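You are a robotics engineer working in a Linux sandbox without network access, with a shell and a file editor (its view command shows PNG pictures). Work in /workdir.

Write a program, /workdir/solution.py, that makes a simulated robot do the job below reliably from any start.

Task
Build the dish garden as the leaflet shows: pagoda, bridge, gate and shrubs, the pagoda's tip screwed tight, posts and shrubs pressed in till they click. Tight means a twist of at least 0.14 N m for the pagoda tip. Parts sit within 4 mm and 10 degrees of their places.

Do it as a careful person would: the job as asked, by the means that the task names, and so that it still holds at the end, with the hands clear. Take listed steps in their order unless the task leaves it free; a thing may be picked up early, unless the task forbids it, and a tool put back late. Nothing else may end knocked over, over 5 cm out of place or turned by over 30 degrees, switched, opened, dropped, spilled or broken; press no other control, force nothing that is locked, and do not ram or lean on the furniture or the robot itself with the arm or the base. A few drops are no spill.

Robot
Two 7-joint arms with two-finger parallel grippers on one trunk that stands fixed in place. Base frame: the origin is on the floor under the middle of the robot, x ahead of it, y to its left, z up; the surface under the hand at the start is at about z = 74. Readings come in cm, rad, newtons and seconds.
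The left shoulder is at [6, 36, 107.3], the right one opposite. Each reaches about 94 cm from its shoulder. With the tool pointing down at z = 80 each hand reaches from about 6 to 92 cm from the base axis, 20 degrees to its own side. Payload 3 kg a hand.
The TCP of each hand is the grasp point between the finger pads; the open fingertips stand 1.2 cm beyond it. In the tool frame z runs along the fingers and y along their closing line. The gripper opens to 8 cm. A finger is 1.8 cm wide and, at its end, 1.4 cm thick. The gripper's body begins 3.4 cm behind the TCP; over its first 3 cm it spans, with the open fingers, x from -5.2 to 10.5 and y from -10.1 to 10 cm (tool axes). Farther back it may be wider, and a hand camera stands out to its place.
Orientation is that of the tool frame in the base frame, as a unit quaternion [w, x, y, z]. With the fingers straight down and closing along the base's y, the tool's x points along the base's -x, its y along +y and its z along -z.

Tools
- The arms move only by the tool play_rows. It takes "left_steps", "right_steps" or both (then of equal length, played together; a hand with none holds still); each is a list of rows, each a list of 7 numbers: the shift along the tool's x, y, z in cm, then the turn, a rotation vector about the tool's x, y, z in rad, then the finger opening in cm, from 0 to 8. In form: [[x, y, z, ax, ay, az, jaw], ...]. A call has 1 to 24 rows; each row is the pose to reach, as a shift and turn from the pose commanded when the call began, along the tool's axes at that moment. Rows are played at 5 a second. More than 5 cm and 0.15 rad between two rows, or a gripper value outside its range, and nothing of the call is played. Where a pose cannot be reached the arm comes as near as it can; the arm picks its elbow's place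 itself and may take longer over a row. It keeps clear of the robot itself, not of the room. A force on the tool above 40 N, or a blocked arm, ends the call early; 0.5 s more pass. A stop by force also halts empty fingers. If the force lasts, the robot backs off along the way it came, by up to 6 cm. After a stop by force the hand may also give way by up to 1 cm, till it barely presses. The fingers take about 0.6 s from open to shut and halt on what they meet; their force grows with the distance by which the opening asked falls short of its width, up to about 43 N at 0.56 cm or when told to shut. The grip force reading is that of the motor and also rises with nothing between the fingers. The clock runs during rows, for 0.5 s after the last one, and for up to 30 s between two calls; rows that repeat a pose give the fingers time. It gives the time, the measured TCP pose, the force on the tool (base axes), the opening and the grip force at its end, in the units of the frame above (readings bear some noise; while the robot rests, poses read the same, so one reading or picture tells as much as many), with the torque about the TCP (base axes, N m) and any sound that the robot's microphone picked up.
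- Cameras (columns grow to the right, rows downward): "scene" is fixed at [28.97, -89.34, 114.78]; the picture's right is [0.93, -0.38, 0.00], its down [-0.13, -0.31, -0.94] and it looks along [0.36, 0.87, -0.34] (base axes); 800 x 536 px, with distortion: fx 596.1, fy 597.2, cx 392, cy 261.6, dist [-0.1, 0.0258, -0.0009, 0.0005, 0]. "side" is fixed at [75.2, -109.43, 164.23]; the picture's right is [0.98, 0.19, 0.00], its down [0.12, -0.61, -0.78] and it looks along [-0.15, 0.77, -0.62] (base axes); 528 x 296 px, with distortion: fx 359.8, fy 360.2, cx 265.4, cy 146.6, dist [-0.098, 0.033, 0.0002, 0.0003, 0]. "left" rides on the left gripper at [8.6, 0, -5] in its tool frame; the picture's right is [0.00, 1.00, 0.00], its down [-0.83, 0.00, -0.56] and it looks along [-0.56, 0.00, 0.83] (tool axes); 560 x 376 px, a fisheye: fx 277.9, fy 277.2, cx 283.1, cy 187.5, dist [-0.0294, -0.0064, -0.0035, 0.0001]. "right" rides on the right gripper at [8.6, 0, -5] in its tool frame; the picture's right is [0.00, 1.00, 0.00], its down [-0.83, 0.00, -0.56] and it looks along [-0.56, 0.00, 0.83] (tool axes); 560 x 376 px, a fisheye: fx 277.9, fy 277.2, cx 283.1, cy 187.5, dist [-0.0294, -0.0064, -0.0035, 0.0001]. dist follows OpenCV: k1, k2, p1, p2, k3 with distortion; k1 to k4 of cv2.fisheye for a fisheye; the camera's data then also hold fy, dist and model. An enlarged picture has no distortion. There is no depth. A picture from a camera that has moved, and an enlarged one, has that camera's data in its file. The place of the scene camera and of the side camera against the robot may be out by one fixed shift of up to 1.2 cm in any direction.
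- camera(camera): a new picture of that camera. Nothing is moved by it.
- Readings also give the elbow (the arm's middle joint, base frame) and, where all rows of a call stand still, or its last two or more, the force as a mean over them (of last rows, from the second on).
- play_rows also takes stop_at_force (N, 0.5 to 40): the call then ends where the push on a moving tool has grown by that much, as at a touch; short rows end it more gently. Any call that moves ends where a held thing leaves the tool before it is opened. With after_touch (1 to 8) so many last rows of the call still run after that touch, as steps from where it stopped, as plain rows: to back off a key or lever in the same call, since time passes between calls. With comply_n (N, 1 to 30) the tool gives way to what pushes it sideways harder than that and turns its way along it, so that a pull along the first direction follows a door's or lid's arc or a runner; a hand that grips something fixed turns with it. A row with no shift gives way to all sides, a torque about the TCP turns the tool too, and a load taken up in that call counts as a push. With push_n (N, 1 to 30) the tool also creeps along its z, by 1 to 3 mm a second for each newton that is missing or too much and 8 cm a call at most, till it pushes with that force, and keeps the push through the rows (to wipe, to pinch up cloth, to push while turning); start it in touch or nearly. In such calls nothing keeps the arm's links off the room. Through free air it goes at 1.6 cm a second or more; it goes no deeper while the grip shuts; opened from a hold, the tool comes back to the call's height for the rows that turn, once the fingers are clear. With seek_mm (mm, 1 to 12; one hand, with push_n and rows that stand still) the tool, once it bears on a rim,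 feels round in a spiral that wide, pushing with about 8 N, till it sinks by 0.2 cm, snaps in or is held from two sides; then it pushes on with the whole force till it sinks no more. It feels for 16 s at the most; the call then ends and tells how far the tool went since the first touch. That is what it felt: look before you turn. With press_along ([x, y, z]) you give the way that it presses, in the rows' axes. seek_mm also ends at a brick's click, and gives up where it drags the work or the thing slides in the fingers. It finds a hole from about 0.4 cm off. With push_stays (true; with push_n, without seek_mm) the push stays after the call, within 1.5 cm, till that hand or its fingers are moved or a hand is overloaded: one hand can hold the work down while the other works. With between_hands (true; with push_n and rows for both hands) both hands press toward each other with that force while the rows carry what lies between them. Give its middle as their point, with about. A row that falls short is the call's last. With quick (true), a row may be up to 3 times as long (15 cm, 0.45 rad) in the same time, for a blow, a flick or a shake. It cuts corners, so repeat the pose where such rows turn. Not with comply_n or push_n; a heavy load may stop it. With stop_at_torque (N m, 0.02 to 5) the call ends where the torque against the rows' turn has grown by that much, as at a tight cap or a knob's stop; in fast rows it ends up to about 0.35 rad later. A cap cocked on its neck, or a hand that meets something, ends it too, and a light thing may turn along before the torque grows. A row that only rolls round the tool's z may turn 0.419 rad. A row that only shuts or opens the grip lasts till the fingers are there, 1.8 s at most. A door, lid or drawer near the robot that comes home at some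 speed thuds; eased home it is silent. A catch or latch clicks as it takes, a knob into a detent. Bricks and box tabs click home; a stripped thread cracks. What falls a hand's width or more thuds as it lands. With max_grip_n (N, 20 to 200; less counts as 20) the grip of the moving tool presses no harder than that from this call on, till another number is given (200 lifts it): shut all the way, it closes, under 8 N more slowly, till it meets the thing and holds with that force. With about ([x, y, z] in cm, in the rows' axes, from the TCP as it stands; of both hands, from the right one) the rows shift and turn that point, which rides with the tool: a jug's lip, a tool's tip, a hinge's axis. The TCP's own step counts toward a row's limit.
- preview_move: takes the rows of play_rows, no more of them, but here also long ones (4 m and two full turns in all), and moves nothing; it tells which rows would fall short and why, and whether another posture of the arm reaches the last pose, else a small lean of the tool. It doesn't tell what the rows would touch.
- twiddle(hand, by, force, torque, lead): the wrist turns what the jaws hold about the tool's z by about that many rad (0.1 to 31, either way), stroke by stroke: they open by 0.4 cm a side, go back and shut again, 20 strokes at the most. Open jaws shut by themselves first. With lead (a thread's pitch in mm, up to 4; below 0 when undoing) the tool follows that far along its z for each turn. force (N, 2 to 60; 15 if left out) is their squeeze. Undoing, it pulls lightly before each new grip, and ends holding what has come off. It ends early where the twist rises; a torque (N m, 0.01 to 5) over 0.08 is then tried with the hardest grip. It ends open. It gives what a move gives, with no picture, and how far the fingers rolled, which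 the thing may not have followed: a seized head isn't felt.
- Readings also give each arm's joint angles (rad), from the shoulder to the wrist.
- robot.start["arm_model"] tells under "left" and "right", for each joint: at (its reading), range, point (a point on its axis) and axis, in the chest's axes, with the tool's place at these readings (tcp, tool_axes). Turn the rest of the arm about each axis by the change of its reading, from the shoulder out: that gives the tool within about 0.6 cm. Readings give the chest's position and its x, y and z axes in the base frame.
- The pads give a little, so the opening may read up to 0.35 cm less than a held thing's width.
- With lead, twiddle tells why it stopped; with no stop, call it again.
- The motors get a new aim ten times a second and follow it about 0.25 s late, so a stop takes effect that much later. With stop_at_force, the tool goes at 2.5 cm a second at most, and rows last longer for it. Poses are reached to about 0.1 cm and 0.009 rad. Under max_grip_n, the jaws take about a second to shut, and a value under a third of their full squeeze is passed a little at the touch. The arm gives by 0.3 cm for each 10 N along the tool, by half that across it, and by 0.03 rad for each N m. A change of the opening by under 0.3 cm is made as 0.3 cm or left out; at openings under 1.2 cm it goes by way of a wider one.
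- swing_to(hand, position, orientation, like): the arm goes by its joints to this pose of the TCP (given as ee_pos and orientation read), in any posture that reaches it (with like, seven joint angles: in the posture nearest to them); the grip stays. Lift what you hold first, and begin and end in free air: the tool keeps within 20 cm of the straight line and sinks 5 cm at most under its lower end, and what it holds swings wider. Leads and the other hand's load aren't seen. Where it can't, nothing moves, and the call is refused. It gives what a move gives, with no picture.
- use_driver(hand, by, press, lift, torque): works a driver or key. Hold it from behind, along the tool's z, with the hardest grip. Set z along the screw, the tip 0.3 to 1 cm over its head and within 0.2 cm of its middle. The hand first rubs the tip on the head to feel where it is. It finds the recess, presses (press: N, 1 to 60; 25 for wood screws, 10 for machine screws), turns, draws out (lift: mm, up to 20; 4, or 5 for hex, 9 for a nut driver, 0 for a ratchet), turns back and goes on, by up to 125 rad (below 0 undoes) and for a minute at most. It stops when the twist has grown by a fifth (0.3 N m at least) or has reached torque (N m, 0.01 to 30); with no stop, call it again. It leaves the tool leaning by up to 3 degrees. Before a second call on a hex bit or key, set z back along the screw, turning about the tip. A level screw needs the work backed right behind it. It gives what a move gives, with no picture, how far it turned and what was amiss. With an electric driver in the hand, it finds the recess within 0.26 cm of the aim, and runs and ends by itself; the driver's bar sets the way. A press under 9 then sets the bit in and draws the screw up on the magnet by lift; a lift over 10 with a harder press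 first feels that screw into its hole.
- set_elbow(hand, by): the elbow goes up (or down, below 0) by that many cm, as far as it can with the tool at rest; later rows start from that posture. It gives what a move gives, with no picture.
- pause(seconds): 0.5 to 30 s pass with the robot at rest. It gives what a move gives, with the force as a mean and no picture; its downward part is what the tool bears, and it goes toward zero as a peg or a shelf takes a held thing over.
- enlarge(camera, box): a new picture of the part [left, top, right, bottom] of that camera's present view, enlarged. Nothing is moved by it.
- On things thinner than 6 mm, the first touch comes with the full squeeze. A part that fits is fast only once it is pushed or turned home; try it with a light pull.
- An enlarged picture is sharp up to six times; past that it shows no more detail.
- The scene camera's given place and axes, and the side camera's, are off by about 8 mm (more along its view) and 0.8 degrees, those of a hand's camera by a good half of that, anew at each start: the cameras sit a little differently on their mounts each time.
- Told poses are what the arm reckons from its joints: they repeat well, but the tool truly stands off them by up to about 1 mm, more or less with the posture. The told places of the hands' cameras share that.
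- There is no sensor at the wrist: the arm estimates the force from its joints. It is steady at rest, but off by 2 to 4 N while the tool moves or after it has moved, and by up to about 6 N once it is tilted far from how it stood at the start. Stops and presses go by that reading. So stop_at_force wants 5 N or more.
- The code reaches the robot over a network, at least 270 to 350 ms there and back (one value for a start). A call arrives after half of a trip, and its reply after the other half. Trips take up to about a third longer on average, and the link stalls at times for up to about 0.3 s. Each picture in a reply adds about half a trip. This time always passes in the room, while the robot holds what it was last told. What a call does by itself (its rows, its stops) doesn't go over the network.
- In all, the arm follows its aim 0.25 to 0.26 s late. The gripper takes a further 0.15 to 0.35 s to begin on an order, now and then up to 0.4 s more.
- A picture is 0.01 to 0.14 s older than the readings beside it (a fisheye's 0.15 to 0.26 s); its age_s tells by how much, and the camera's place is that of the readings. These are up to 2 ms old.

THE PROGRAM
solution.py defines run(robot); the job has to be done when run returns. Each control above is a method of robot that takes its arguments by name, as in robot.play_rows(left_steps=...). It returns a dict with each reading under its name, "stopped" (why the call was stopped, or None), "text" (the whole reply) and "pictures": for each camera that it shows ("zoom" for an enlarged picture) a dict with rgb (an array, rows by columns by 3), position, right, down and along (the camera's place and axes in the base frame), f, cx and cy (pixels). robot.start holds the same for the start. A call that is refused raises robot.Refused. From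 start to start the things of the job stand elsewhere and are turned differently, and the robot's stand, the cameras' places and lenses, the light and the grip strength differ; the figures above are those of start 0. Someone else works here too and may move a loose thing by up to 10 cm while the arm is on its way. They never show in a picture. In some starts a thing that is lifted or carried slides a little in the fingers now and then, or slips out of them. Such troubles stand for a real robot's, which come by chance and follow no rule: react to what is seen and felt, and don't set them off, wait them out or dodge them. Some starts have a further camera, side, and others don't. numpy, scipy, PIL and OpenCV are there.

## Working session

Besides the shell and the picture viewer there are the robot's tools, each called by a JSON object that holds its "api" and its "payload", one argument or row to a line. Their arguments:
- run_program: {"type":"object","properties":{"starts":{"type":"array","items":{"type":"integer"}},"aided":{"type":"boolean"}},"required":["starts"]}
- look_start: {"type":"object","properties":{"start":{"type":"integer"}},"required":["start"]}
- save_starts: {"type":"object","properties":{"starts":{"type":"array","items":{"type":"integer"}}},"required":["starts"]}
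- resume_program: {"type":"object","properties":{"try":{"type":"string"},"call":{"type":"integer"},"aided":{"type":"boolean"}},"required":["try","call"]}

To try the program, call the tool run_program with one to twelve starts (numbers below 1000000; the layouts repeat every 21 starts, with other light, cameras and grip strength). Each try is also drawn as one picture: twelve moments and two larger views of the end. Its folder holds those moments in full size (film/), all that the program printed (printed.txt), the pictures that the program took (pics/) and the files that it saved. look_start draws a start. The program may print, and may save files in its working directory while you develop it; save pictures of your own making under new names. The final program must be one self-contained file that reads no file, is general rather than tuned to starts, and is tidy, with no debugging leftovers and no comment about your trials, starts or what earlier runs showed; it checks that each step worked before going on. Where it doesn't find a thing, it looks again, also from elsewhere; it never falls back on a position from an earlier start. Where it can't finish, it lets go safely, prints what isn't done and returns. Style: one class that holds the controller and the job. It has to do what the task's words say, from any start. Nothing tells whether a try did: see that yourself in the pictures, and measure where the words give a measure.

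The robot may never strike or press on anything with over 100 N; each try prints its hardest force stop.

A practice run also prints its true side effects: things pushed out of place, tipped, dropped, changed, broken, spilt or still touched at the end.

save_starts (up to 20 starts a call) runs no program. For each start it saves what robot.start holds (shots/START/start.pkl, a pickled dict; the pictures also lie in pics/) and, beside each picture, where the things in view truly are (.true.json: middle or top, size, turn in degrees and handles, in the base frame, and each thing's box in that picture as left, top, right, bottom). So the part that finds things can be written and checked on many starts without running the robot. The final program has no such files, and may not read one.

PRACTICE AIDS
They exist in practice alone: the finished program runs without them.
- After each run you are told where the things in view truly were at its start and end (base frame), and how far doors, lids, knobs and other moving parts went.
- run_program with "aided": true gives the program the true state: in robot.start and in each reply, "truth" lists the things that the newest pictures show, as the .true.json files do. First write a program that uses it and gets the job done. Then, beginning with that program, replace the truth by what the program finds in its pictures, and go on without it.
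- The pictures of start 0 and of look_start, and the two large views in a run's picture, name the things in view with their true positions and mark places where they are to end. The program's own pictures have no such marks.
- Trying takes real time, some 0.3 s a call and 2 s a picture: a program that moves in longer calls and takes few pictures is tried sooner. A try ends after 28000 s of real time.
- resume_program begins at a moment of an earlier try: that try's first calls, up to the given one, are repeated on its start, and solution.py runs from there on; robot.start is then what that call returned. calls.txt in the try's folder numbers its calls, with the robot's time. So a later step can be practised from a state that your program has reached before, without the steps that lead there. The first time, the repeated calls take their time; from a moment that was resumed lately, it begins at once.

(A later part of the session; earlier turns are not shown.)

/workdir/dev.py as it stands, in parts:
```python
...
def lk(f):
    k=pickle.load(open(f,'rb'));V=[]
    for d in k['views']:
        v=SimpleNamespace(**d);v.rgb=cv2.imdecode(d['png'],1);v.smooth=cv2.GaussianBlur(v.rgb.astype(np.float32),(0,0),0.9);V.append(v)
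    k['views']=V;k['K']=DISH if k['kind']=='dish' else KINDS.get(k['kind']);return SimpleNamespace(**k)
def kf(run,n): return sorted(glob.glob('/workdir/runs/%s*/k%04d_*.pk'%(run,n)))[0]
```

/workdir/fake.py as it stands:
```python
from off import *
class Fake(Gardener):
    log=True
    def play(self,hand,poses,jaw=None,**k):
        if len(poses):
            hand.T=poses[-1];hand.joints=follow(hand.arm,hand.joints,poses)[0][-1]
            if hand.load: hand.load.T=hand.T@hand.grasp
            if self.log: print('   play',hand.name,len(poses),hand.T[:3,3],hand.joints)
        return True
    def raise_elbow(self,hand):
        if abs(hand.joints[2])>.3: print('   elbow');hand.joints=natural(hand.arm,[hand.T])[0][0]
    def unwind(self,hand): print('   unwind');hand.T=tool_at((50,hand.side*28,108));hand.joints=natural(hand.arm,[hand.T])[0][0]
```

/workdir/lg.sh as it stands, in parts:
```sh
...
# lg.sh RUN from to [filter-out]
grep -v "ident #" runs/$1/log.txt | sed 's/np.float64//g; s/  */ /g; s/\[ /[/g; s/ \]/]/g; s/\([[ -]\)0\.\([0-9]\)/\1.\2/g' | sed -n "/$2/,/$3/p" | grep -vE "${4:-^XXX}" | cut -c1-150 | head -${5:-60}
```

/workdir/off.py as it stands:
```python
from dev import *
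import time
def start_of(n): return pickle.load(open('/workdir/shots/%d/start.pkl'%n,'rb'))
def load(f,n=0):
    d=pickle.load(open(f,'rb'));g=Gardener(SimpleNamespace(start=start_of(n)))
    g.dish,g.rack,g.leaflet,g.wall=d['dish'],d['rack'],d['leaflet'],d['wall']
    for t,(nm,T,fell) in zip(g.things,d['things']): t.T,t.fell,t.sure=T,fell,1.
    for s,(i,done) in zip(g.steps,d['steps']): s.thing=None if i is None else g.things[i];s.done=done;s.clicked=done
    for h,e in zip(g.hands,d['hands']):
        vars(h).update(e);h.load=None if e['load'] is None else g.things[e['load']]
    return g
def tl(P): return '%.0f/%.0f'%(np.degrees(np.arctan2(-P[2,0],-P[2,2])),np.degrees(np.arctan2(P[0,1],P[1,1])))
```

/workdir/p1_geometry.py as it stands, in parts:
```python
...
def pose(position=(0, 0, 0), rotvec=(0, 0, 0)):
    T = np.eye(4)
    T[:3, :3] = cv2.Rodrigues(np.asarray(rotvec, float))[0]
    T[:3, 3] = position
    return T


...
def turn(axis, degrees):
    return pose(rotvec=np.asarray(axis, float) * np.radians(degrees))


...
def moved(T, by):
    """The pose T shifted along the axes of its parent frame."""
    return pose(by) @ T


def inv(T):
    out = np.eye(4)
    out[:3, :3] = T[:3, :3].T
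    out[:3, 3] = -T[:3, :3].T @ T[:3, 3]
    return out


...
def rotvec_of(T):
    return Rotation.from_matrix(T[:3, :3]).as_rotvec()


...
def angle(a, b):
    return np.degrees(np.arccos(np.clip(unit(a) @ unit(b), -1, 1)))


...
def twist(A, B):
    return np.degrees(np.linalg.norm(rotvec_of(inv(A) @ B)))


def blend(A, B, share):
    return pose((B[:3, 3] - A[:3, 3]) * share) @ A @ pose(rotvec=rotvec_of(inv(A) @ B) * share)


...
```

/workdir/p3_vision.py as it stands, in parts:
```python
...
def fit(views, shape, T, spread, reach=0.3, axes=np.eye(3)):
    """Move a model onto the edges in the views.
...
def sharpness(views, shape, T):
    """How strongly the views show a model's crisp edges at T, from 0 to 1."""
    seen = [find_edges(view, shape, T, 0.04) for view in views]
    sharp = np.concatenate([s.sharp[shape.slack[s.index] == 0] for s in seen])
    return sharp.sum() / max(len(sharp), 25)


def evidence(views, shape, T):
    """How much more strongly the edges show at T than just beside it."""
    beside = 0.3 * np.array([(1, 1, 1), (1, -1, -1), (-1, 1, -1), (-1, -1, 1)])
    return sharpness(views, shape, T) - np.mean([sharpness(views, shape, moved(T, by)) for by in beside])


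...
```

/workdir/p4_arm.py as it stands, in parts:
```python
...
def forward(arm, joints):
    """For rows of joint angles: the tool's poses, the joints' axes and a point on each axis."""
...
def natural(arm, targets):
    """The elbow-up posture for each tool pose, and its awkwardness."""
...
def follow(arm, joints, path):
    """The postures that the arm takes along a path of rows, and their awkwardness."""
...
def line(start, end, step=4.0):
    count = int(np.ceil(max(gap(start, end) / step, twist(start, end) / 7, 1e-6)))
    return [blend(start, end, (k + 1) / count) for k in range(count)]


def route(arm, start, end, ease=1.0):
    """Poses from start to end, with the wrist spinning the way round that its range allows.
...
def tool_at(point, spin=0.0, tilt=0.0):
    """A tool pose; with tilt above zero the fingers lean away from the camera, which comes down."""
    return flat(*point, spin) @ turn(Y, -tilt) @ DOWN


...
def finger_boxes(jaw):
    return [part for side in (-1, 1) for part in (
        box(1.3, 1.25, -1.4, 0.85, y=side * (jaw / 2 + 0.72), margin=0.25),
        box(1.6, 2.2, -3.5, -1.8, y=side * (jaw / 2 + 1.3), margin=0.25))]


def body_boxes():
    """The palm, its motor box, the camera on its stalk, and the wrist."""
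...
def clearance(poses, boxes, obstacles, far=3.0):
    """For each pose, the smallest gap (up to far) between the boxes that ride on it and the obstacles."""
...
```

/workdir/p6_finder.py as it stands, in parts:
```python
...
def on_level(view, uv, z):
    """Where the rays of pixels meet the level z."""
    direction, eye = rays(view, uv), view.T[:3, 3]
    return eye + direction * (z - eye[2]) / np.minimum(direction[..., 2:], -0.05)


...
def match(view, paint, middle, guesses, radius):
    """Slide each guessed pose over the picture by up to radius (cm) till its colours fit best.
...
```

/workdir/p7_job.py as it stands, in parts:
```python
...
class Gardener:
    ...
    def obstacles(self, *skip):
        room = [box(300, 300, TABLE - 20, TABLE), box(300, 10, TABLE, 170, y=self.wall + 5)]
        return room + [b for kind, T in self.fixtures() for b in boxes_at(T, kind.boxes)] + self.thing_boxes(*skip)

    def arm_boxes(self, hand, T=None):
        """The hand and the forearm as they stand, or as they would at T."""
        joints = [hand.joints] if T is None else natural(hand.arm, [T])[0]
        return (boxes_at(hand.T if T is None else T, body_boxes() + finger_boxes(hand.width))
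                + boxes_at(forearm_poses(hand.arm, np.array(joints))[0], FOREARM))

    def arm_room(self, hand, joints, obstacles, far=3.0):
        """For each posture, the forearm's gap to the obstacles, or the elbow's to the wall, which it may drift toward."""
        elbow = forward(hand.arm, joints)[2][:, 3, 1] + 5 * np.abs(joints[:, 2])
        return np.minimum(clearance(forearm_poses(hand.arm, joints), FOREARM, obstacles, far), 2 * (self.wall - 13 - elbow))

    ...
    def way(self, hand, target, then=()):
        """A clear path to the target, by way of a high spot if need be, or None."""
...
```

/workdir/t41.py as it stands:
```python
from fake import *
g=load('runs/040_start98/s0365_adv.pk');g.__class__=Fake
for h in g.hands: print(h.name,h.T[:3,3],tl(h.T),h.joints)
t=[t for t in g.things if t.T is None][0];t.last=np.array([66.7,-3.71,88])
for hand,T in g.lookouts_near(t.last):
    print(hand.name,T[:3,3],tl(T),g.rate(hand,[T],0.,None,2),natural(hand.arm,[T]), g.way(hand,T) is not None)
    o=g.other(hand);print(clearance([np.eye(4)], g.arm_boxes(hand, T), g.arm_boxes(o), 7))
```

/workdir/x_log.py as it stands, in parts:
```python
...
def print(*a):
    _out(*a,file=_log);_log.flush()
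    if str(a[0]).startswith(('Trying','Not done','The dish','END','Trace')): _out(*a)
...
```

View /workdir/v/a.png

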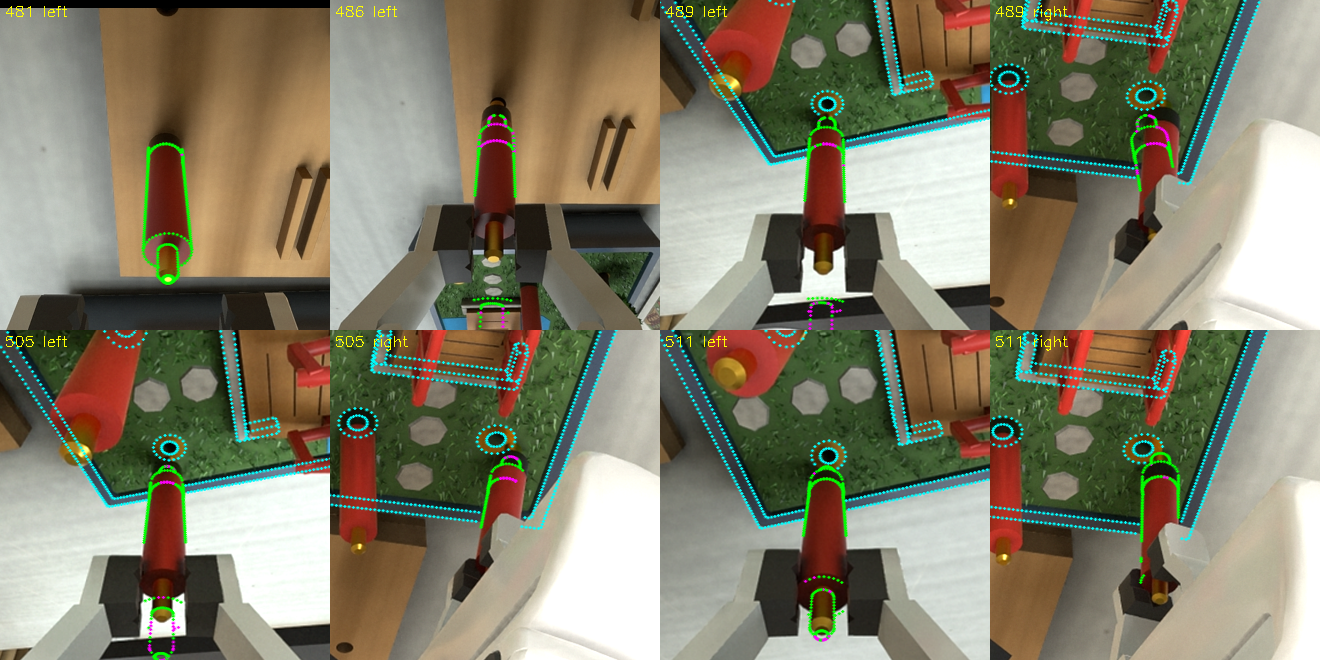

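```bash
cd /workdir && cat >> t41.py <<'E'
h=g.hands[0];print('wall',g.wall)
for p in ((42,40.5,110),(42,38,110),(42,33,110),(42,28,110),(38,30,110),(46,34,110)):
    T=tool_at(p);j,c=natural(h.arm,[T]);print(p,g.way(h,T) is not None,g.arm_room(h,j,g.obstacles()),forward(h.arm,j)[2][:,3])
E
python3 t41.py | tail -7; grep -n "def best_fit" -A16 p3_vision.py; grep -n "def round_about" -A8 p3_vision.py;  grep -n "def evidence" -A10 p3_vision.py; grep -n "def search" -A22 p3_vision.py
```

```text
wall 54.5
(42, 40.5, 110) False [3.] [[ -5.027  34.629 138.026]]
(42, 38, 110) False [3.] [[ -5.336  35.378 137.938]]
(42, 33, 110) False [3.] [[ -5.238  36.943 137.966]]
(42, 28, 110) False [3.] [[ -4.218  38.276 138.252]]
(38, 30, 110) False [3.] [[ -8.866  38.794 136.262]]
(46, 34, 110) False [3.] [[ -1.092  36.361 139.193]]
144:def best_fit(views, shape, guesses, *limits):
145-    """The sharpest of the fits from several guesses; the first guess is the likeliest."""
146-    fits = [fit(views, shape, T, *limits)[0] for T in guesses]
147-    return fits[np.argmax([sharpness(views, shape, T) + 0.015 * (T is fits[0]) for T in fits])]
148-
149-
150-def round_about(T, axes, by):
151-    """The pose T, and the same moved either way along the x and y of the pose axes."""
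152-    return [T] + [moved(T, way * axes[:3, k]) for k in (0, 1) for way in (by, -by)]
153-
154-
155-def insight(view, shape, T):
156-    """What a view could tell of a model's shift and turn in its own axes, as a matrix of weights."""
157-    seen = outline(view, shape, T)
158-    toward = seen.points - view.T[:3, 3]
159-    normal = unit(np.cross(shape.along[seen.index] @ T[:3, :3].T, toward))
160-    worth = np.where(seen.rim, 85, 40) * (shape.slack[seen.index] == 0) / np.linalg.norm(toward, axis=1)
150:def round_about(T, axes, by):
151-    """The pose T, and the same moved either way along the x and y of the pose axes."""
152-    return [T] + [moved(T, way * axes[:3, k]) for k in (0, 1) for way in (by, -by)]
153-
154-
155-def insight(view, shape, T):
156-    """What a view could tell of a model's shift and turn in its own axes, as a matrix of weights."""
157-    seen = outline(view, shape, T)
158-    toward = seen.points - view.T[:3, 3]
138:def evidence(views, shape, T):
139-    """How much more strongly the edges show at T than just beside it."""
140-    beside = 0.3 * np.array([(1, 1, 1), (1, -1, -1), (-1, 1, -1), (-1, -1, 1)])
141-    return sharpness(views, shape, T) - np.mean([sharpness(views, shape, moved(T, by)) for by in beside])
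142-
143-
144-def best_fit(views, shape, guesses, *limits):
145-    """The sharpest of the fits from several guesses; the first guess is the likeliest."""
146-    fits = [fit(views, shape, T, *limits)[0] for T in guesses]
147-    return fits[np.argmax([sharpness(views, shape, T) + 0.015 * (T is fits[0]) for T in fits])]
148-
176:def search(view, shape, guesses, radius, keep=3):
177-    """Slide each guessed pose over the picture, level and within radius, and keep the best few."""
178-    middle = carry(guesses[0], shape.middle)
179-    scale = view.fx / np.linalg.norm(middle - view.T[:3, 3])
180-    pitch = max(radius / 8, 1.5 / scale)
181-    maps = edge_maps(view, pitch * scale)
182-    grid = np.array([(x, y, 0) for x, y in itertools.product(np.arange(-radius, radius + 1e-6, pitch), repeat=2)])
183-    slides = project(view, middle + grid) - project(view, middle)
184-    results = []
185-    for T in guesses:
186-        seen = outline(view, shape, T)
187-        if len(seen.index) < 12:
188-            continue
189-        pick = slice(None, None, 1 + len(seen.index) // 160)
190-        bins = np.round(np.arctan2(seen.normal[pick, 1], seen.normal[pick, 0]) * 8 / np.pi).astype(int) % 8
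191-        uv = np.round(seen.uv[pick] + slides[:, None]).astype(int)
192-        weights = np.where(seen.rim[pick], 1.0, 0.6)
193-        values = maps[bins, uv[..., 1].clip(0, maps.shape[1] - 1), uv[..., 0].clip(0, maps.shape[2] - 1)]
194-        scores = values @ weights / weights.sum()
195-        results.append((scores.max(), moved(T, grid[scores.argmax()])))
196-    return [T for _, T in sorted(results, key=lambda r: -r[0])[:keep]]
197-
198-
```

```bash
cd /workdir && cat dev.py | cut -c1-220; grep -n "def measure_held" -A3 x_log.py | cut -c200-700
```

```text
import pickle,glob,sys,os
for _f in sorted(glob.glob('/workdir/p[0-9]_*.py')): exec(compile(open(_f).read(),_f,'exec'))
from mont import mont
np.set_printoptions(suppress=True,linewidth=160,precision=3)
def lv(f,corr=np.eye(4)):
    z=pickle.load(open(f,'rb')); v=make_view(z,corr); v.z=z
    if 'pose' in z:
        v.tool=np.eye(4); v.tool[:3,3]=z['pose'][0]; v.tool[:3,:3]=z['pose'][1]
    return v
def overlay(view,items,s=1.0,gain=1.0):
    im=np.clip(view.rgb[:,:,::-1]*float(gain),0,255).astype(np.uint8)
    im=cv2.resize(im,None,fx=s,fy=s,interpolation=cv2.INTER_CUBIC)
    for m,T in items:
        e=find_edges(view,m,T,0.04)
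        for i,p in enumerate(e.uv):
            q=(p+0.5)*s-0.5
            cv2.circle(im,(int(q[0]*16),int(q[1]*16)),14,(0,255,0) if e.found[i]>0.5 else (255,0,255),-1,cv2.LINE_AA,4)
    return im
def ortho(view,T,xr,yr,s):
    xs=np.arange(xr[0],xr[1],1/s);ys=np.arange(yr[1],yr[0],-1/s);A,B=np.meshgrid(xs,ys)
    uv=project(view,carry(T,np.c_[A.ravel(),B.ravel(),0*A.ravel()])).reshape(*A.shape,2).astype(np.float32)
    return cv2.remap(np.ascontiguousarray(view.rgb[:,:,::-1]),uv,None,cv2.INTER_CUBIC)
def grid(im,xr,yr,s,st=1,gain=1):
    im=np.clip(im*float(gain),0,255).astype(np.uint8)
    for x in np.arange(np.ceil(xr[0]/st)*st,xr[1],st):
        u=int(round((x-xr[0])*s)); cv2.putText(im,'%g'%x,(u-6,im.shape[0]-4),0,0.4,(0,255,255),1)
        for y in np.arange(np.ceil(yr[0]/st)*st,yr[1],st):
            v=int(round((yr[1]-y)*s)); cv2.drawMarker(im,(u,v),(255,255,0),0,5,1)
            cv2.putText(im,'%g'%y,(0,v+4),0,0.4,(0,255,255),1)
    return im
def shapefit(groups,build,par,free,step=0.15,reach=0.2,spread=(2,2,.3,1,1,20),vs=(0.04,0.05),eye=None,quiet=False):
    """groups: list of [views,T]; joint fit of shape params, poses, per view offsets, optional hand-eye (view.hand index)"""
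    par=dict(par); nf=len(free); views=[v for g in groups for v in g[0]]; ne=0 if eye is None else 6*len(eye)
    n=nf+6*len(groups)+6*len(views)+ne
    rad=np.repeat([1,np.pi/180],3)
    prior=np.r_[np.full(nf,1/0.3**2),np.tile(1/(np.array(spread)*rad+1e-6)**2,len(groups)),np.tile(1/(np.repeat(vs,3)*rad)**2,len(views)),np.tile(1/(np.repeat([.4,.4],3)*rad)**2,ne//6)]
    tot=np.zeros(n)
    def pts(par,ref):
        out=[]
        for (e,_),(e0,_) in zip(build(**par),build(**ref)):
            for (a,b,*_),(a0,b0,*_) in zip(e,e0):
                c=max(1,int(np.linalg.norm(b0-a0)/step)); out+=[a+(b-a)*(i+.5)/c for i in range(c)]
        return np.array(out)
    for w in narrowing(reach)+[0.04]*2:
        m=model(build(**par),step); D=[(pts({**par,k:par[k]+1e-3},par)-m.points)/1e-3 for k in free]
        H=np.diag(prior);b=-prior*tot;tot[:nf]=0;b[:nf]=0;vi=0;fo=ex=0;mm=[]
        for gi,g in enumerate(groups):
            for v in g[0]:
                T=g[1];s=find_edges(v,m,T,w);J=np.zeros((len(s.index),n))
                if len(s.index):
                    for k in range(nf): J[:,k]=(s.slope*(D[k][s.index]@T[:3,:3].T)).sum(1)
                    o=nf+6*gi;J[:,o:o+6]=np.c_[s.slope,np.cross(s.points-T[:3,3],s.slope)]
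                    Jc=-np.c_[s.slope@v.T[:3,:3],np.cross(s.points-v.T[:3,3],s.slope)@v.T[:3,:3]]
                    o=nf+6*len(groups)+6*vi;J[:,o:o+6]=Jc
                    if ne: o=n-ne+6*v.hand;J[:,o:o+6]=Jc
                    H+=J.T@(J*s.weight[:,None]);b+=J.T@(s.weight*s.miss);fo+=s.found.sum();ex+=len(s.index);mm+=list(abs(s.miss))
                vi+=1
        d=np.linalg.solve(H,b);tot+=d
        for k in range(nf): par[free[k]]+=d[k]
        for gi,g in enumerate(groups):
            e=d[nf+6*gi:nf+6*gi+6];g[1]=pose(g[1][:3,3]+e[:3],e[3:])@pose(-g[1][:3,3])@g[1]
        for vi,v in enumerate(views):
            e=d[nf+6*len(groups)+6*vi:][:6]+(d[n-ne+6*v.hand:][:6] if ne else 0);v.T=v.T@pose(e[:3],e[3:])
    if not quiet:
        print({k:round(float(par[k]),3) for k in free},'share %.2f med %.2f'%(fo/ex,np.median(mm)))
        for g in groups: print('  pose',g[1][:3,3],np.degrees(rotvec_of(g[1])))
        print('  view rms',np.sqrt((tot[nf+6*len(groups):n-ne].reshape(-1,6)**2).mean(0))/rad)
        if ne: print('  eye',tot[n-ne:].reshape(-1,6)/rad)
    return par,m,(tot[n-ne:].reshape(-1,6) if ne else None)
def lk(f):
    k=pickle.load(open(f,'rb'));V=[]
    for d in k['views']:
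        v=SimpleNamespace(**d);v.rgb=cv2.imdecode(d['png'],1);v.smooth=cv2.GaussianBlur(v.rgb.astype(np.float32),(0,0),0.9);V.append(v)
    k['views']=V;k['K']=DISH if k['kind']=='dish' else KINDS.get(k['kind']);return SimpleNamespace(**k)
def kf(run,n): return sorted(glob.glob('/workdir/runs/%s*/k%04d_*.pk'%(run,n)))[0]


',views,T=hand.load.T,T0=T0,kind=hand.load.name,tool=hand.T,B=self.B if views is getattr(self,'V',0) else None);return s
```

```bash
cd /workdir && cat > t42.py <<'E'
from fake import *
g=load(sys.argv[1]);g.__class__=Fake
hand=g.hands[int(sys.argv[2])];self=g
target=tool_at((42,hand.side*38,110));start=hand.T;joints=hand.joints;then=()
other = self.arm_boxes(self.other(hand))
obstacles = self.obstacles(hand.load) + [(B, half, margin + 1.5) for B, half, margin in other]
boxes = body_boxes() + finger_boxes(hand.width if hand.load else max(hand.jaw, hand.width))
limit = natural(hand.arm, [[target, *then][-1]])[1][0] + 0.7
ends = clearance([start, target], boxes, obstacles);print('ends',ends,limit)
for i,o in enumerate(obstacles):
    c=clearance([start],boxes,[o])[0]
    if c<2: print(i,o[0][:3,3],o[1],c,[round(float(clearance([moved(start,Z*z)],boxes,[o])[0]),2) for z in (1,2,3,5,8,12)])
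low, top = sorted((start[2, 3], target[2, 3]))
for z in [low, (low + top) / 2, top] + [top + h for h in (3, 6, 10, 15, 21, 28) if top + h < 116]:
    A, B = (moved(T, Z * max(0, z - T[2, 3])) for T in (start, target))
    for ease in (1, 0.5, 0.25):
        legs = line(start, A, 3), route(hand.arm, A, B, ease), line(B, target, 3)
        path = [T for leg in legs for T in leg]
        dense = [blend(a, b, s) for a, b in zip([start] + path, path) for s in (1 / 3, 2 / 3, 1)]
        aside = np.array([[np.linalg.norm((T - E)[:2, 3]) + twist(T, E) / 10 for E in (start, target)] for T in dense])
        m=(clearance(dense, boxes, obstacles) - (ends - 0.15 + 0.3 * aside).min(1).clip(max=1.5))
        postures, cost = follow(hand.arm, joints, path + list(then))
        print('%.0f'%z,ease,'clear %.2f at %d'%(m.min(),m.argmin()),'cost',cost.max(),cost[-1],'room',self.arm_room(hand, postures, obstacles).min(),self.arm_room(hand, postures, obstacles).argmin())
E
python3 t42.py runs/040_start98/s0365_adv.pk 0
```

```text
ends [3. 3.] 0.700000000129762
89 1 clear 1.50 at 0 cost 0.08318591207836853 0.024901628976813257 room -4.562982137029067 14
89 0.5 clear 1.50 at 0 cost 0.08311540970535244 0.04227246494876247 room -8.704271979499765 16
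89 0.25 clear 1.50 at 0 cost 0.08311540970535244 0.052958132243356576 room -10.70608585492738 22
100 1 clear 1.50 at 0 cost 0.08127089598677745 0.020369207212576703 room -3.1772740971356797 16
100 0.5 clear 1.50 at 0 cost 0.08127089598677745 0.03154563832965336 room -6.322090302164838 19
100 0.25 clear 1.50 at 0 cost 0.08127089598677745 0.03877649316207357 room -7.977062362469425 25
110 1 clear 1.50 at 0 cost 0.2601787673981019 0.01753922071042917 room -2.207271885877006 19
110 0.5 clear 1.50 at 0 cost 0.2601787673981019 0.026363960487692493 room -4.974483899920344 22
110 0.25 clear 1.50 at 0 cost 0.2601787673981019 0.03250811134968001 room -6.555962974591409 28
113 1 clear 1.50 at 0 cost inf 0.02162242172616415 room -3.578989581478737 21
113 0.5 clear 1.50 at 0 cost inf 0.03180207426594425 room -6.384857249562685 24
113 0.25 clear 1.50 at 0 cost inf 0.039458210495769225 room -8.122178859645729 30
```

```bash
cd /workdir && cat >> t41.py <<'E'
for p in ((42,40.5,110),(42,38,110),(42,30,110)):
  for T in (pose(p,rotvec_of(h.T)),tool_at(p,35),tool_at(p,70)):
    j,c=natural(h.arm,[T]);print(p,tl(T),g.way(h,T) is not None,g.arm_room(h,j,g.obstacles()),forward(h.arm,j)[2][:,3])
E
python3 t41.py | tail -9; grep -n "def route" -A14 p4_arm.py;  grep -n "def follow" -A22 p4_arm.py; grep -n "def tool_at" -A5 p1_geometry.py p4_arm.py
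```

```text
(42, 40.5, 110) 7/70 True [3.] [[  2.511  35.478 139.783]]
(42, 40.5, 110) 0/-35 False [3.] [[ -5.024  34.629 138.027]]
(42, 40.5, 110) 0/-70 False [3.] [[ -5.023  34.629 138.028]]
(42, 38, 110) 7/70 True [3.] [[  1.981  35.653 139.724]]
(42, 38, 110) 0/-35 False [3.] [[ -5.333  35.377 137.939]]
(42, 38, 110) 0/-70 False [3.] [[ -5.332  35.376 137.94 ]]
(42, 30, 110) 7/70 True [3.] [[  1.369  36.594 139.638]]
(42, 30, 110) 0/-35 False [3.] [[ -4.727  37.793 138.111]]
(42, 30, 110) 0/-70 False [3.] [[ -4.727  37.792 138.111]]
97:def route(arm, start, end, ease=1.0):
98-    """Poses from start to end, with the wrist spinning the way round that its range allows.
99-
100-    With ease under 1 the tool is upright midway, and leans only over that share of the way at each end.
101-    """
102-    (lean_a, spin_a), (lean_b, spin_b) = lean_and_spin(arm, start), lean_and_spin(arm, end)
103-    if twist(start, end) < 25:
104-        spin_b = spin_a + (spin_b - spin_a + 180) % 360 - 180
105-    leaning = np.linalg.norm(lean_b - lean_a) if ease == 1 else max(map(np.linalg.norm, (lean_a, lean_b))) / ease
106-    count = int(np.ceil(max(gap(start, end) / 4, (leaning + abs(np.radians(spin_b - spin_a))) / 0.13, 1e-6)))
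107-    return [pose(start[:3, 3] + (end[:3, 3] - start[:3, 3]) * s,
108-                 lean_a * max(0, 1 - s / ease) + lean_b * max(0, 1 - (1 - s) / ease))
109-            @ turn(Z, spin_a + (spin_b - spin_a) * s) @ DOWN for s in np.arange(1, count + 1) / count]
110-
111-
81:def follow(arm, joints, path):
82-    """The postures that the arm takes along a path of rows, and their awkwardness."""
83-    postures, misses = [np.array([joints])], []
84-    for T in path:
85-        posture, miss = solve(arm, T[None], postures[-1], 3)
86-        postures.append(posture)
87-        misses.append(miss)
88-    postures = np.concatenate(postures[1:])
89-    return postures, awkwardness(arm, postures, np.concatenate(misses))
90-
91-
92-def line(start, end, step=4.0):
93-    count = int(np.ceil(max(gap(start, end) / step, twist(start, end) / 7, 1e-6)))
94-    return [blend(start, end, (k + 1) / count) for k in range(count)]
95-
96-
97-def route(arm, start, end, ease=1.0):
98-    """Poses from start to end, with the wrist spinning the way round that its range allows.
99-
100-    With ease under 1 the tool is upright midway, and leans only over that share of the way at each end.
101-    """
102-    (lean_a, spin_a), (lean_b, spin_b) = lean_and_spin(arm, start), lean_and_spin(arm, end)
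103-    if twist(start, end) < 25:
p4_arm.py:112:def tool_at(point, spin=0.0, tilt=0.0):
p4_arm.py-113-    """A tool pose; with tilt above zero the fingers lean away from the camera, which comes down."""
p4_arm.py-114-    return flat(*point, spin) @ turn(Y, -tilt) @ DOWN
p4_arm.py-115-
p4_arm.py-116-
p4_arm.py-117-# -------------------------------------------------------------------------------- clearance
```

```bash
cd /workdir && cat > t43.py <<'E'
from off import *
import re,collections
D=collections.defaultdict(list)
for f in sorted(glob.glob('runs/03[89]*/log.txt')+glob.glob('runs/040*/log.txt')):
    name=None
    for l in open(f):
        m=re.match(r'== #\d+ t\d+ (.*?) plan',l)
        if m: name=m.group(1)
        m=re.match(r'\s+held #(\d+) (\w+) ([lr]) (-?[\d.]+)(?: ([lr]) (-?[\d.]+))? w',l)
        if m: D[name,m.group(5) is not None].append(float(m.group(4)) if not m.group(5) else (float(m.group(4))+float(m.group(6)))/2)
for k,v in sorted(D.items()): print(k,len(v),np.percentile(v,[0,5,25,50,75]).round(2))
E
python3 t43.py; cat > t44.py <<'E'
from off import *
g=load('runs/040_start90/s0486_adv.pk');h=g.hands[0]
for n in (486,489):
    k=lk(kf('040_start90',n));kind=k.K;T=k.T0;views=k.views;axes=k.tool[:3,:3]
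    slid = [moved(k.tool @ turn(Y, a) @ h.caught, -Z * down) for a in (0, 8, -8, 17, -17, 27, -27, 38, -38) for down in (0, 0.5, 1.1, -1, -2,1.7)]
    t0=time.time();fits=[fit(views,kind.shape,G,(0.25, 0.12, 0.25, 5, 5, 5), 0.3, axes)[0] for G in slid];print(time.time()-t0)
    s=[sharpness(views,kind.shape,F) for F in fits];print(n,'kept',sharpness(views,kind.shape,k.T),evidence(views,kind.shape,k.T))
    for i in np.argsort(s)[::-1][:4]: F=fits[i];print(i,s[i],evidence(views,kind.shape,F),(inv(k.tool)@F)[:3,3],angle(F[:3,2],Z),h.caught[:3,3])
E
python3 t44.py
```

```text
('deck', False) 35 [0.46 0.49 0.54 0.57 0.62]
('deck', True) 27 [0.52 0.52 0.55 0.58 0.61]
('green shrub', False) 72 [-0.03  0.34  0.6   0.8   0.83]
('green shrub', True) 40 [0.33 0.38 0.47 0.55 0.58]
('large roof', False) 34 [0.3  0.35 0.46 0.52 0.56]
('large roof', True) 26 [0.14 0.16 0.35 0.43 0.47]
('large storey', False) 31 [0.65 0.66 0.7  0.71 0.77]
('large storey', True) 27 [0.3  0.35 0.42 0.62 0.68]
('lintel', False) 21 [0.5  0.53 0.62 0.73 0.79]
('lintel', True) 19 [0.36 0.47 0.54 0.57 0.64]
('medium roof', False) 34 [0.15 0.41 0.47 0.5  0.53]
('medium roof', True) 28 [0.19 0.2  0.22 0.44 0.48]
('plinth', False) 34 [0.51 0.56 0.64 0.67 0.7 ]
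('plinth', True) 27 [0.44 0.48 0.53 0.55 0.58]
('post', False) 46 [0.05 0.44 0.59 0.66 0.68]
('post', True) 41 [0.18 0.4  0.48 0.53 0.56]
('railing', False) 75 [0.35 0.41 0.5  0.59 0.64]
('railing', True) 102 [0.12 0.22 0.25 0.37 0.44]
('red shrub', False) 48 [-0.06  0.36  0.57  0.8   0.83]
('red shrub', True) 21 [0.29 0.36 0.43 0.44 0.5 ]
('small roof', False) 33 [0.32 0.4  0.44 0.48 0.51]
('small roof', True) 29 [0.3  0.36 0.41 0.45 0.5 ]
('small storey', False) 32 [0.45 0.54 0.67 0.72 0.76]
('small storey', True) 27 [0.27 0.31 0.51 0.56 0.65]
('tip', False) 44 [-0.03  0.11  0.56  0.59  0.61]
('tip', True) 30 [0.06 0.24 0.41 0.44 0.5 ]
1.7443733215332031
486 kept 0.5754546 0.31273705
11 0.71860754 0.47333157 [0.608 0.046 6.547] 9.889985131034058 [-0.054  0.011  4.931]
5 0.657162 0.42226464 [-0.069  0.007  6.556] 0.5152975517460381 [-0.054  0.011  4.931]
29 0.6418862 0.43592036 [-0.977 -0.022  6.714] 13.29912021907045 [-0.054  0.011  4.931]
17 0.64011616 0.4375602 [-0.381 -0.01   6.711] 4.870528917052668 [-0.054  0.011  4.931]
3.2123899459838867
489 kept 0.5039789 0.23462254
40 0.6103218661107045 0.3133558791074341 [-2.754 -0.051  2.36 ] 39.751403786524435 [-0.054  0.011  4.931]
14 0.5953222 0.30782378 [-0.374 -0.082  6.311] 10.121371326504157 [-0.054  0.011  4.931]
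2 0.59219027 0.3212958 [-0.263 -0.046  6.199] 7.343784106997325 [-0.054  0.011  4.931]
5 0.5718213 0.267327 [ 0.104 -0.049  6.8  ] 2.321361184996733 [-0.054  0.011  4.931]
```

```bash
cd /workdir && grep -n "def railing_shapes" -A12 p2_shapes.py; grep -n "def rack_shapes" -A10 p2_shapes.py; grep -n "^def fit" -A26 p3_vision.py; for s in 84 85 89 93; do echo "--- $s"; grep -n "railing" runs/040_start$s/log.txt | sed -n '/DROP/,$p' | sed 's/np.float64//g; s/  */ /g' | cut -c1-130 | grep -v "find_parts" | head -12; done
```

```text
106:def railing_shapes():
107-    def arch(x):
108-        return 3.92 - 0.56 * (x / 3.9) ** 2
109-    def rail(radius, points):
110-        return loft([circle(radius, 0, sides=12)[:, [2, 0, 1]] + p for p in points], (0, len(points) - 1), True)
111-    return [block(4.6, 0.45, 0, 1.7), rail(0.22, [[-3.6, 0, 1.83], [3.6, 0, 1.83]]),
112-            rail(0.24, [[x, 0, arch(x)] for x in np.linspace(-4.05, 4.05, 7)]),
113-            *(block(0.38, 0.44, 1.6, arch(x), x) for x in (-3.6, -1.8, 0, 1.8, 3.6))]
114-
115-
116-def post_shapes():
117-    return [lathe([(0.26, -1.2), (0.4, -1.03), (0.4, 0)], (0, 2)), lathe([(0.765, 0), (0.765, 1.0)]),
118-            lathe([(0.745, 1.0), (0.745, 6.63)]), lathe([(0.3, 6.63), (0.3, 7.53), (0.16, 7.73)], (0, 2))]
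152:def rack_shapes():
153-    return [block(21.05, 20.4, 0, 1.95), *(drawn(circle(0.32, 1.95, x, 7.28, 12)) for x in (-7.23, 0, 7.23))]
154-
155-
102:def fit(views, shape, T, spread, reach=0.3, axes=np.eye(3)):
103-    """Move a model onto the edges in the views.
104-
105-    spread tells how far it may shift (cm) and turn (degrees) along the three given axes. A small
106-    thing's size in a picture tells little, so each view may put it a bit nearer or farther.
107-    Returns the pose and the share of its edges that were found.
108-    """
109-    prior = 1 / (np.array(spread, float) * np.repeat([1, np.pi / 180], 3) + 1e-6) ** 2
110-    total, share = np.zeros(6), 0.0
111-    for window in narrowing(reach):
112-        middle = carry(T, shape.middle)
113-        H, b, found, expected = np.diag(prior), -prior * total, 0.0, 0
114-        for view in views:
115-            seen = find_edges(view, shape, T, window)
116-            if len(seen.index):
117-                J = np.c_[seen.slope @ axes, np.cross(seen.points - middle, seen.slope) @ axes]
118-                growth = seen.slope @ (middle - view.T[:3, 3]) * 0.05 / shape.radius
119-                shared = seen.weight * growth / np.sqrt(1 + seen.weight @ growth ** 2)
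120-                H = H + J.T @ (J * seen.weight[:, None]) - np.outer(shared @ J, shared @ J)
121-                b = b + J.T @ (seen.weight * seen.miss) - (shared @ J) * (shared @ seen.miss)
122-                worth = np.where(shape.slack[seen.index] > 0, 0.25, 1)
123-                found, expected = found + worth @ seen.found, expected + worth.sum()
124-        step = np.linalg.solve(H, b)
125-        total += step
126-        T = pose(middle + axes @ step[:3], axes @ step[3:]) @ pose(-middle) @ T
127-        share = found / max(expected, 25)
128-    return T, share
--- 84
195: DROP #341 railing [66.56 24.45 86.27]
196: TRUTH #342 bridge railing [68.1 25.6 76.8] -120.0 72
197: LOSE #343 railing [66.53 24.46 86.27]
198:Trying again: the railing slipped out of the fingers.
199: confirm #345 railing 0.21 d [-0.8 -1.22 -0. ] 0.8
200: reident railing 0.34 [68.5 25.3 76.18] tilt 90
201: ident #372 railing 0.74 [67.92 25.66 76.18] tilt 90
203:== #372 t908 railing plan inf 5.0s
204:== #372 t908 railing plan 0.59 left w0.5 15/97 seat 15/91 0.2s
205: confirm #376 railing 0.99 d [0.07 0.06 0. ] 0.4
206: TRUTH #380 bridge railing [67.3 39.1 81.9] -97.0 0
209: TRUTH #382 bridge railing [66.7 -1.3 83. ] -91.0 2
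--- 85
185: DROP #314 railing [72.06 12.97 86.34]
186: TRUTH #315 bridge railing [73.4 14.9 74.2] 4.0 90
187: LOSE #316 railing [72.06 12.97 86.34]
188:Trying again: the railing slipped out of the fingers.
189: confirm #318 railing 0.11 d [-1.09 -0.5 0. ] 0.8
190: reident railing 0.00
191: ident #321 railing 0.76 [73.47 14.89 74.23] tilt 90
193:== #321 t782 railing plan inf 4.8s
194:== #321 t782 railing plan 0.57 left w0.5 15/90 seat 15/89 0.2s
195: confirm #324 railing 0.95 d [ 0.18 0.06 -0. ] 0.5
196: TRUTH #328 bridge railing [74.4 33. 81.9] -90.0 0
199: TRUTH #330 bridge railing [67. -1.8 83. ] -90.0 2
--- 89
195: DROP #330 railing [73.05 17.07 86.34]
196: TRUTH #331 bridge railing [73.7 16.9 77.9] -90.0 24
197: TRUTH #331 bridge railing [74.7 17. 78. ] -90.0 10
198: LOSE #332 railing [73.05 17.07 86.34]
199:Trying again: the railing slipped out of the fingers.
200: confirm #334 railing 0.11 d [-1.16 0.65 -0. ] 0.3
201: reident railing 0.00
202: ident #359 railing 0.46 [75.09 17.15 78.03] tilt 0
204:== #372 t886 railing plan 0.68 left w0.5 -42/90 seat -42/-92 0.2s
205: confirm #375 railing 0.98 d [ 0.49 -0.08 -0. ] 0.6
206: TRUTH #377 bridge railing [73.9 16.9 77.8] -90.0 28
207: TRUTH #377 bridge railing [74.9 17. 78.1] -90.0 16
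--- 93
206: DROP #352 railing [75.51 18.19 86.27]
207: TRUTH #353 bridge railing [81.8 18. 75.8] 126.0 148
209: LOSE #354 railing [75.56 18.2 86.3 ]
210:Trying again: the railing slipped out of the fingers.
211: confirm #356 railing 0.13 d [-1.22 -0.51 0. ] 0.2
212: reident railing 0.00
215:== #396 t977 railing plan 0.58 left w0.5 15/90 seat 15/96 0.2s
216: confirm #399 railing 0.99 d [-0.01 0.05 0. ] 0.1
217: TRUTH #403 bridge railing [78.9 38. 82.1] -90.0 0
220: TRUTH #405 bridge railing [69.1 2.3 83. ] -96.0 1
226: TRUTH #420 bridge railing [69.1 2.7 80.2] -96.0 0
229: confirm #425 railing 0.15 d [-1.21 -0.54 0. ] 0.3
```

```bash
cd /workdir && cat > t45.py <<'E'
from off import *
for s,lo in ((84,343),(85,316),(89,332),(93,354)):
    for f in sorted(glob.glob('runs/040_start%d/k*_id.pk'%s)):
        n=int(f.split('/k')[1][:4])
        if n<lo or n>lo+140: continue
        d=pickle.load(open(f,'rb'))
        if d['kind']!='railing': continue
        v=SimpleNamespace(**d['views'][0]);v.rgb=cv2.imdecode(d['views'][0]['png'],1)
        print(s,n,v.name,'%.2f'%d['merit'],on_level(v,d['uv'],76)[:2].round(0),end=' | ')
    print()
E
python3 t45.py | fold -w 220 | head -30; sed -n 20,101p p3_vision.py
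```

```text
84 348 left 0.32 [68. 26.] | 84 351 left 0.37 [68. 25.] | 84 354 left 0.29 [68. 26.] | 84 357 left 0.32 [68. 26.] | 84 362 left 0.43 [68. 25.] | 84 367 left 0.00 [68. 24.] | 84 372 left 0.74 [68. 26.] | 
85 321 left 0.76 [73. 15.] | 
89 337 left 0.18 [74. 17.] | 89 340 left 0.22 [74. 16.] | 89 343 left 0.12 [74. 17.] | 89 350 left 0.21 [74. 16.] | 89 359 left 0.46 [74. 17.] | 89 360 left 0.29 [76. 17.] | 89 365 left 0.14 [74. 16.] | 89 370 left 0.29 
[74. 16.] | 89 387 left 0.73 [73. 17.] | 
93 359 left 0.40 [82. 18.] | 93 362 left 0.17 [82. 18.] | 93 365 left 0.00 [81. 18.] | 93 368 left 0.00 [81. 19.] | 93 374 left 0.18 [82. 18.] | 93 383 left 0.17 [82. 18.] | 93 386 right 0.00 [83. 17.] | 93 389 left 0.15
 [81. 18.] | 93 394 left 0.07 [82. 18.] | 93 429 left 0.11 [82. 18.] | 93 432 left 0.18 [82. 18.] | 93 435 left 0.00 [81. 19.] | 93 440 left 0.18 [82. 18.] | 93 449 left 0.21 [82. 18.] | 93 452 right 0.00 [83. 17.] | 93 
455 left 0.15 [81. 18.] | 93 460 left 0.07 [82. 18.] | 

def sample(image, uv):
    """The picture's values at any array of pixel positions."""
    rows = uv.reshape(-1, 2).astype(np.float32)
    rows = np.r_[rows, np.zeros((-len(rows) % 256, 2), np.float32)].reshape(-1, 256, 2)
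    values = cv2.remap(image, rows, None, cv2.INTER_LINEAR, borderMode=cv2.BORDER_REPLICATE)
    return values.reshape(-1, *image.shape[2:])[:uv.size // 2].reshape(*uv.shape[:-1], *image.shape[2:])


def hidden(eye, points, solids, depth=0.03):
    """Which points lie behind one of the convex solids as seen from the eye."""
    out = np.zeros(len(points), bool)
    rays = (points - eye).T
    for planes in solids:
        room = planes[:, 3] - depth - planes[:, :3] @ eye
        rate = planes[:, :3] @ rays
        cross = room[:, None] / np.where(np.abs(rate) < 1e-9, 1e-9, rate)
        out |= np.where(rate < 0, cross, 0).max(0, initial=0) < np.where(rate >= 0, cross, 1).min(0, initial=1)
    return out


def in_sight(view, points, margin=4):
    uv = project(view, points)
    ahead = unit(points - view.T[:3, 3]) @ view.T[:3, 2] > 0.45
    inside = ((uv >= margin) & (uv < np.array(view.rgb.shape[1::-1]) - margin)).all(1)
    return ahead & inside & ~hidden(view.T[:3, 3], points, view.screens, -0.1)


def outline(view, shape, T):
    """The edges of a model that the view should show: points, pixels and normals in the picture."""
    eye = carry(inv(T), view.T[:3, 3])
    sight = unit(eye - shape.points)
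    a, b = (shape.face_a * sight).sum(1), (shape.face_b * sight).sum(1)
    rim = (a > 0) != (b > 0)
    index = np.flatnonzero(np.where(shape.soft, rim, np.maximum(a, b) > 0.08))
    index = index[np.abs((shape.along[index] * sight[index]).sum(1)) < 0.97]
    index = index[~hidden(eye, shape.points[index], shape.solids)]
    index = index[in_sight(view, carry(T, shape.points[index]))]
    points = carry(T, shape.points[index])
    uv = project(view, points)
    along = unit(project(view, points + 0.01 * shape.along[index] @ T[:3, :3].T) - uv)
    return SimpleNamespace(index=index, points=points, uv=uv, normal=along[:, ::-1] * [1, -1], rim=rim[index])


def find_edges(view, shape, T, reach):
    """For each expected edge point, how far off the nearest strong edge lies (reach is in cm)."""
    seen = outline(view, shape, T)
    seen.slope = np.stack([((project(view, seen.points + 0.01 * e) - seen.uv) * seen.normal).sum(1) * 100
                           for e in np.eye(3)], 1)
    seen.miss = seen.weight = seen.found = seen.sharp = np.zeros(len(seen.index))
    if len(seen.index) == 0:
        return seen
    scale = np.linalg.norm(seen.slope, axis=1)
    slack = shape.slack[seen.index] * scale
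    window = np.maximum(np.maximum(reach * scale, slack * 1.5), 1.5)
    half = min(2.0 * window.max(), 70)
    offsets = np.linspace(-half, half, 2 * int(half) + 1 if half > 12 else 49)
    line = seen.uv[:, None] + offsets[:, None] * seen.normal[:, None]
    tangent = (seen.normal[:, ::-1] * [1, -1])[:, None]
    profile = sum(sample(view.smooth, line + k * tangent) for k in (-1.5, 0, 1.5)) / 3
    step = offsets[1] - offsets[0]
    level = ndimage.uniform_filter1d(profile.mean(2), 2 * int(8 / step) + 1, axis=1)
    change = np.linalg.norm(np.gradient(profile, step, axis=1), axis=2)
    strength = change / np.sqrt(level + 10) * EDGE_GAIN
    left, mid, right = change[:, :-2], change[:, 1:-1], change[:, 2:]
    merit = np.sqrt(strength[:, 1:-1]) * np.exp(-0.5 * (offsets[1:-1] / window[:, None]) ** 2)
    best = np.where((mid >= left) & (mid >= right), merit, 0).argmax(1)
    rows = np.arange(len(best))
    l, m, r = left[rows, best], mid[rows, best], right[rows, best]
    seen.miss = offsets[best + 1] + step * np.clip(0.5 * (l - r) / np.minimum(l - 2 * m + r, -1e-6), -1, 1)
    strength = strength[rows, best + 1]
    close = np.abs(seen.miss) < np.maximum(1.3, 0.05 * scale) + slack
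    seen.found, seen.sharp = close * strength.clip(0, 1), close * strength ** 2 / (strength ** 2 + 4)
    sure = strength ** 2 / (strength ** 2 + 1) * min(1, 40 / len(best))
    seen.weight = sure / (1 + (seen.miss / (0.5 * window)) ** 2) ** 2 / (1 + (0.03 * scale) ** 2 + slack ** 2)
    return seen


def narrowing(reach):
    return [r for r in (1.2, 0.8, 0.8, 0.5, 0.5, 0.3, 0.3, 0.2, 0.2, 0.12, 0.12, 0.07, 0.07, 0.04, 0.04) if r <= reach]
```

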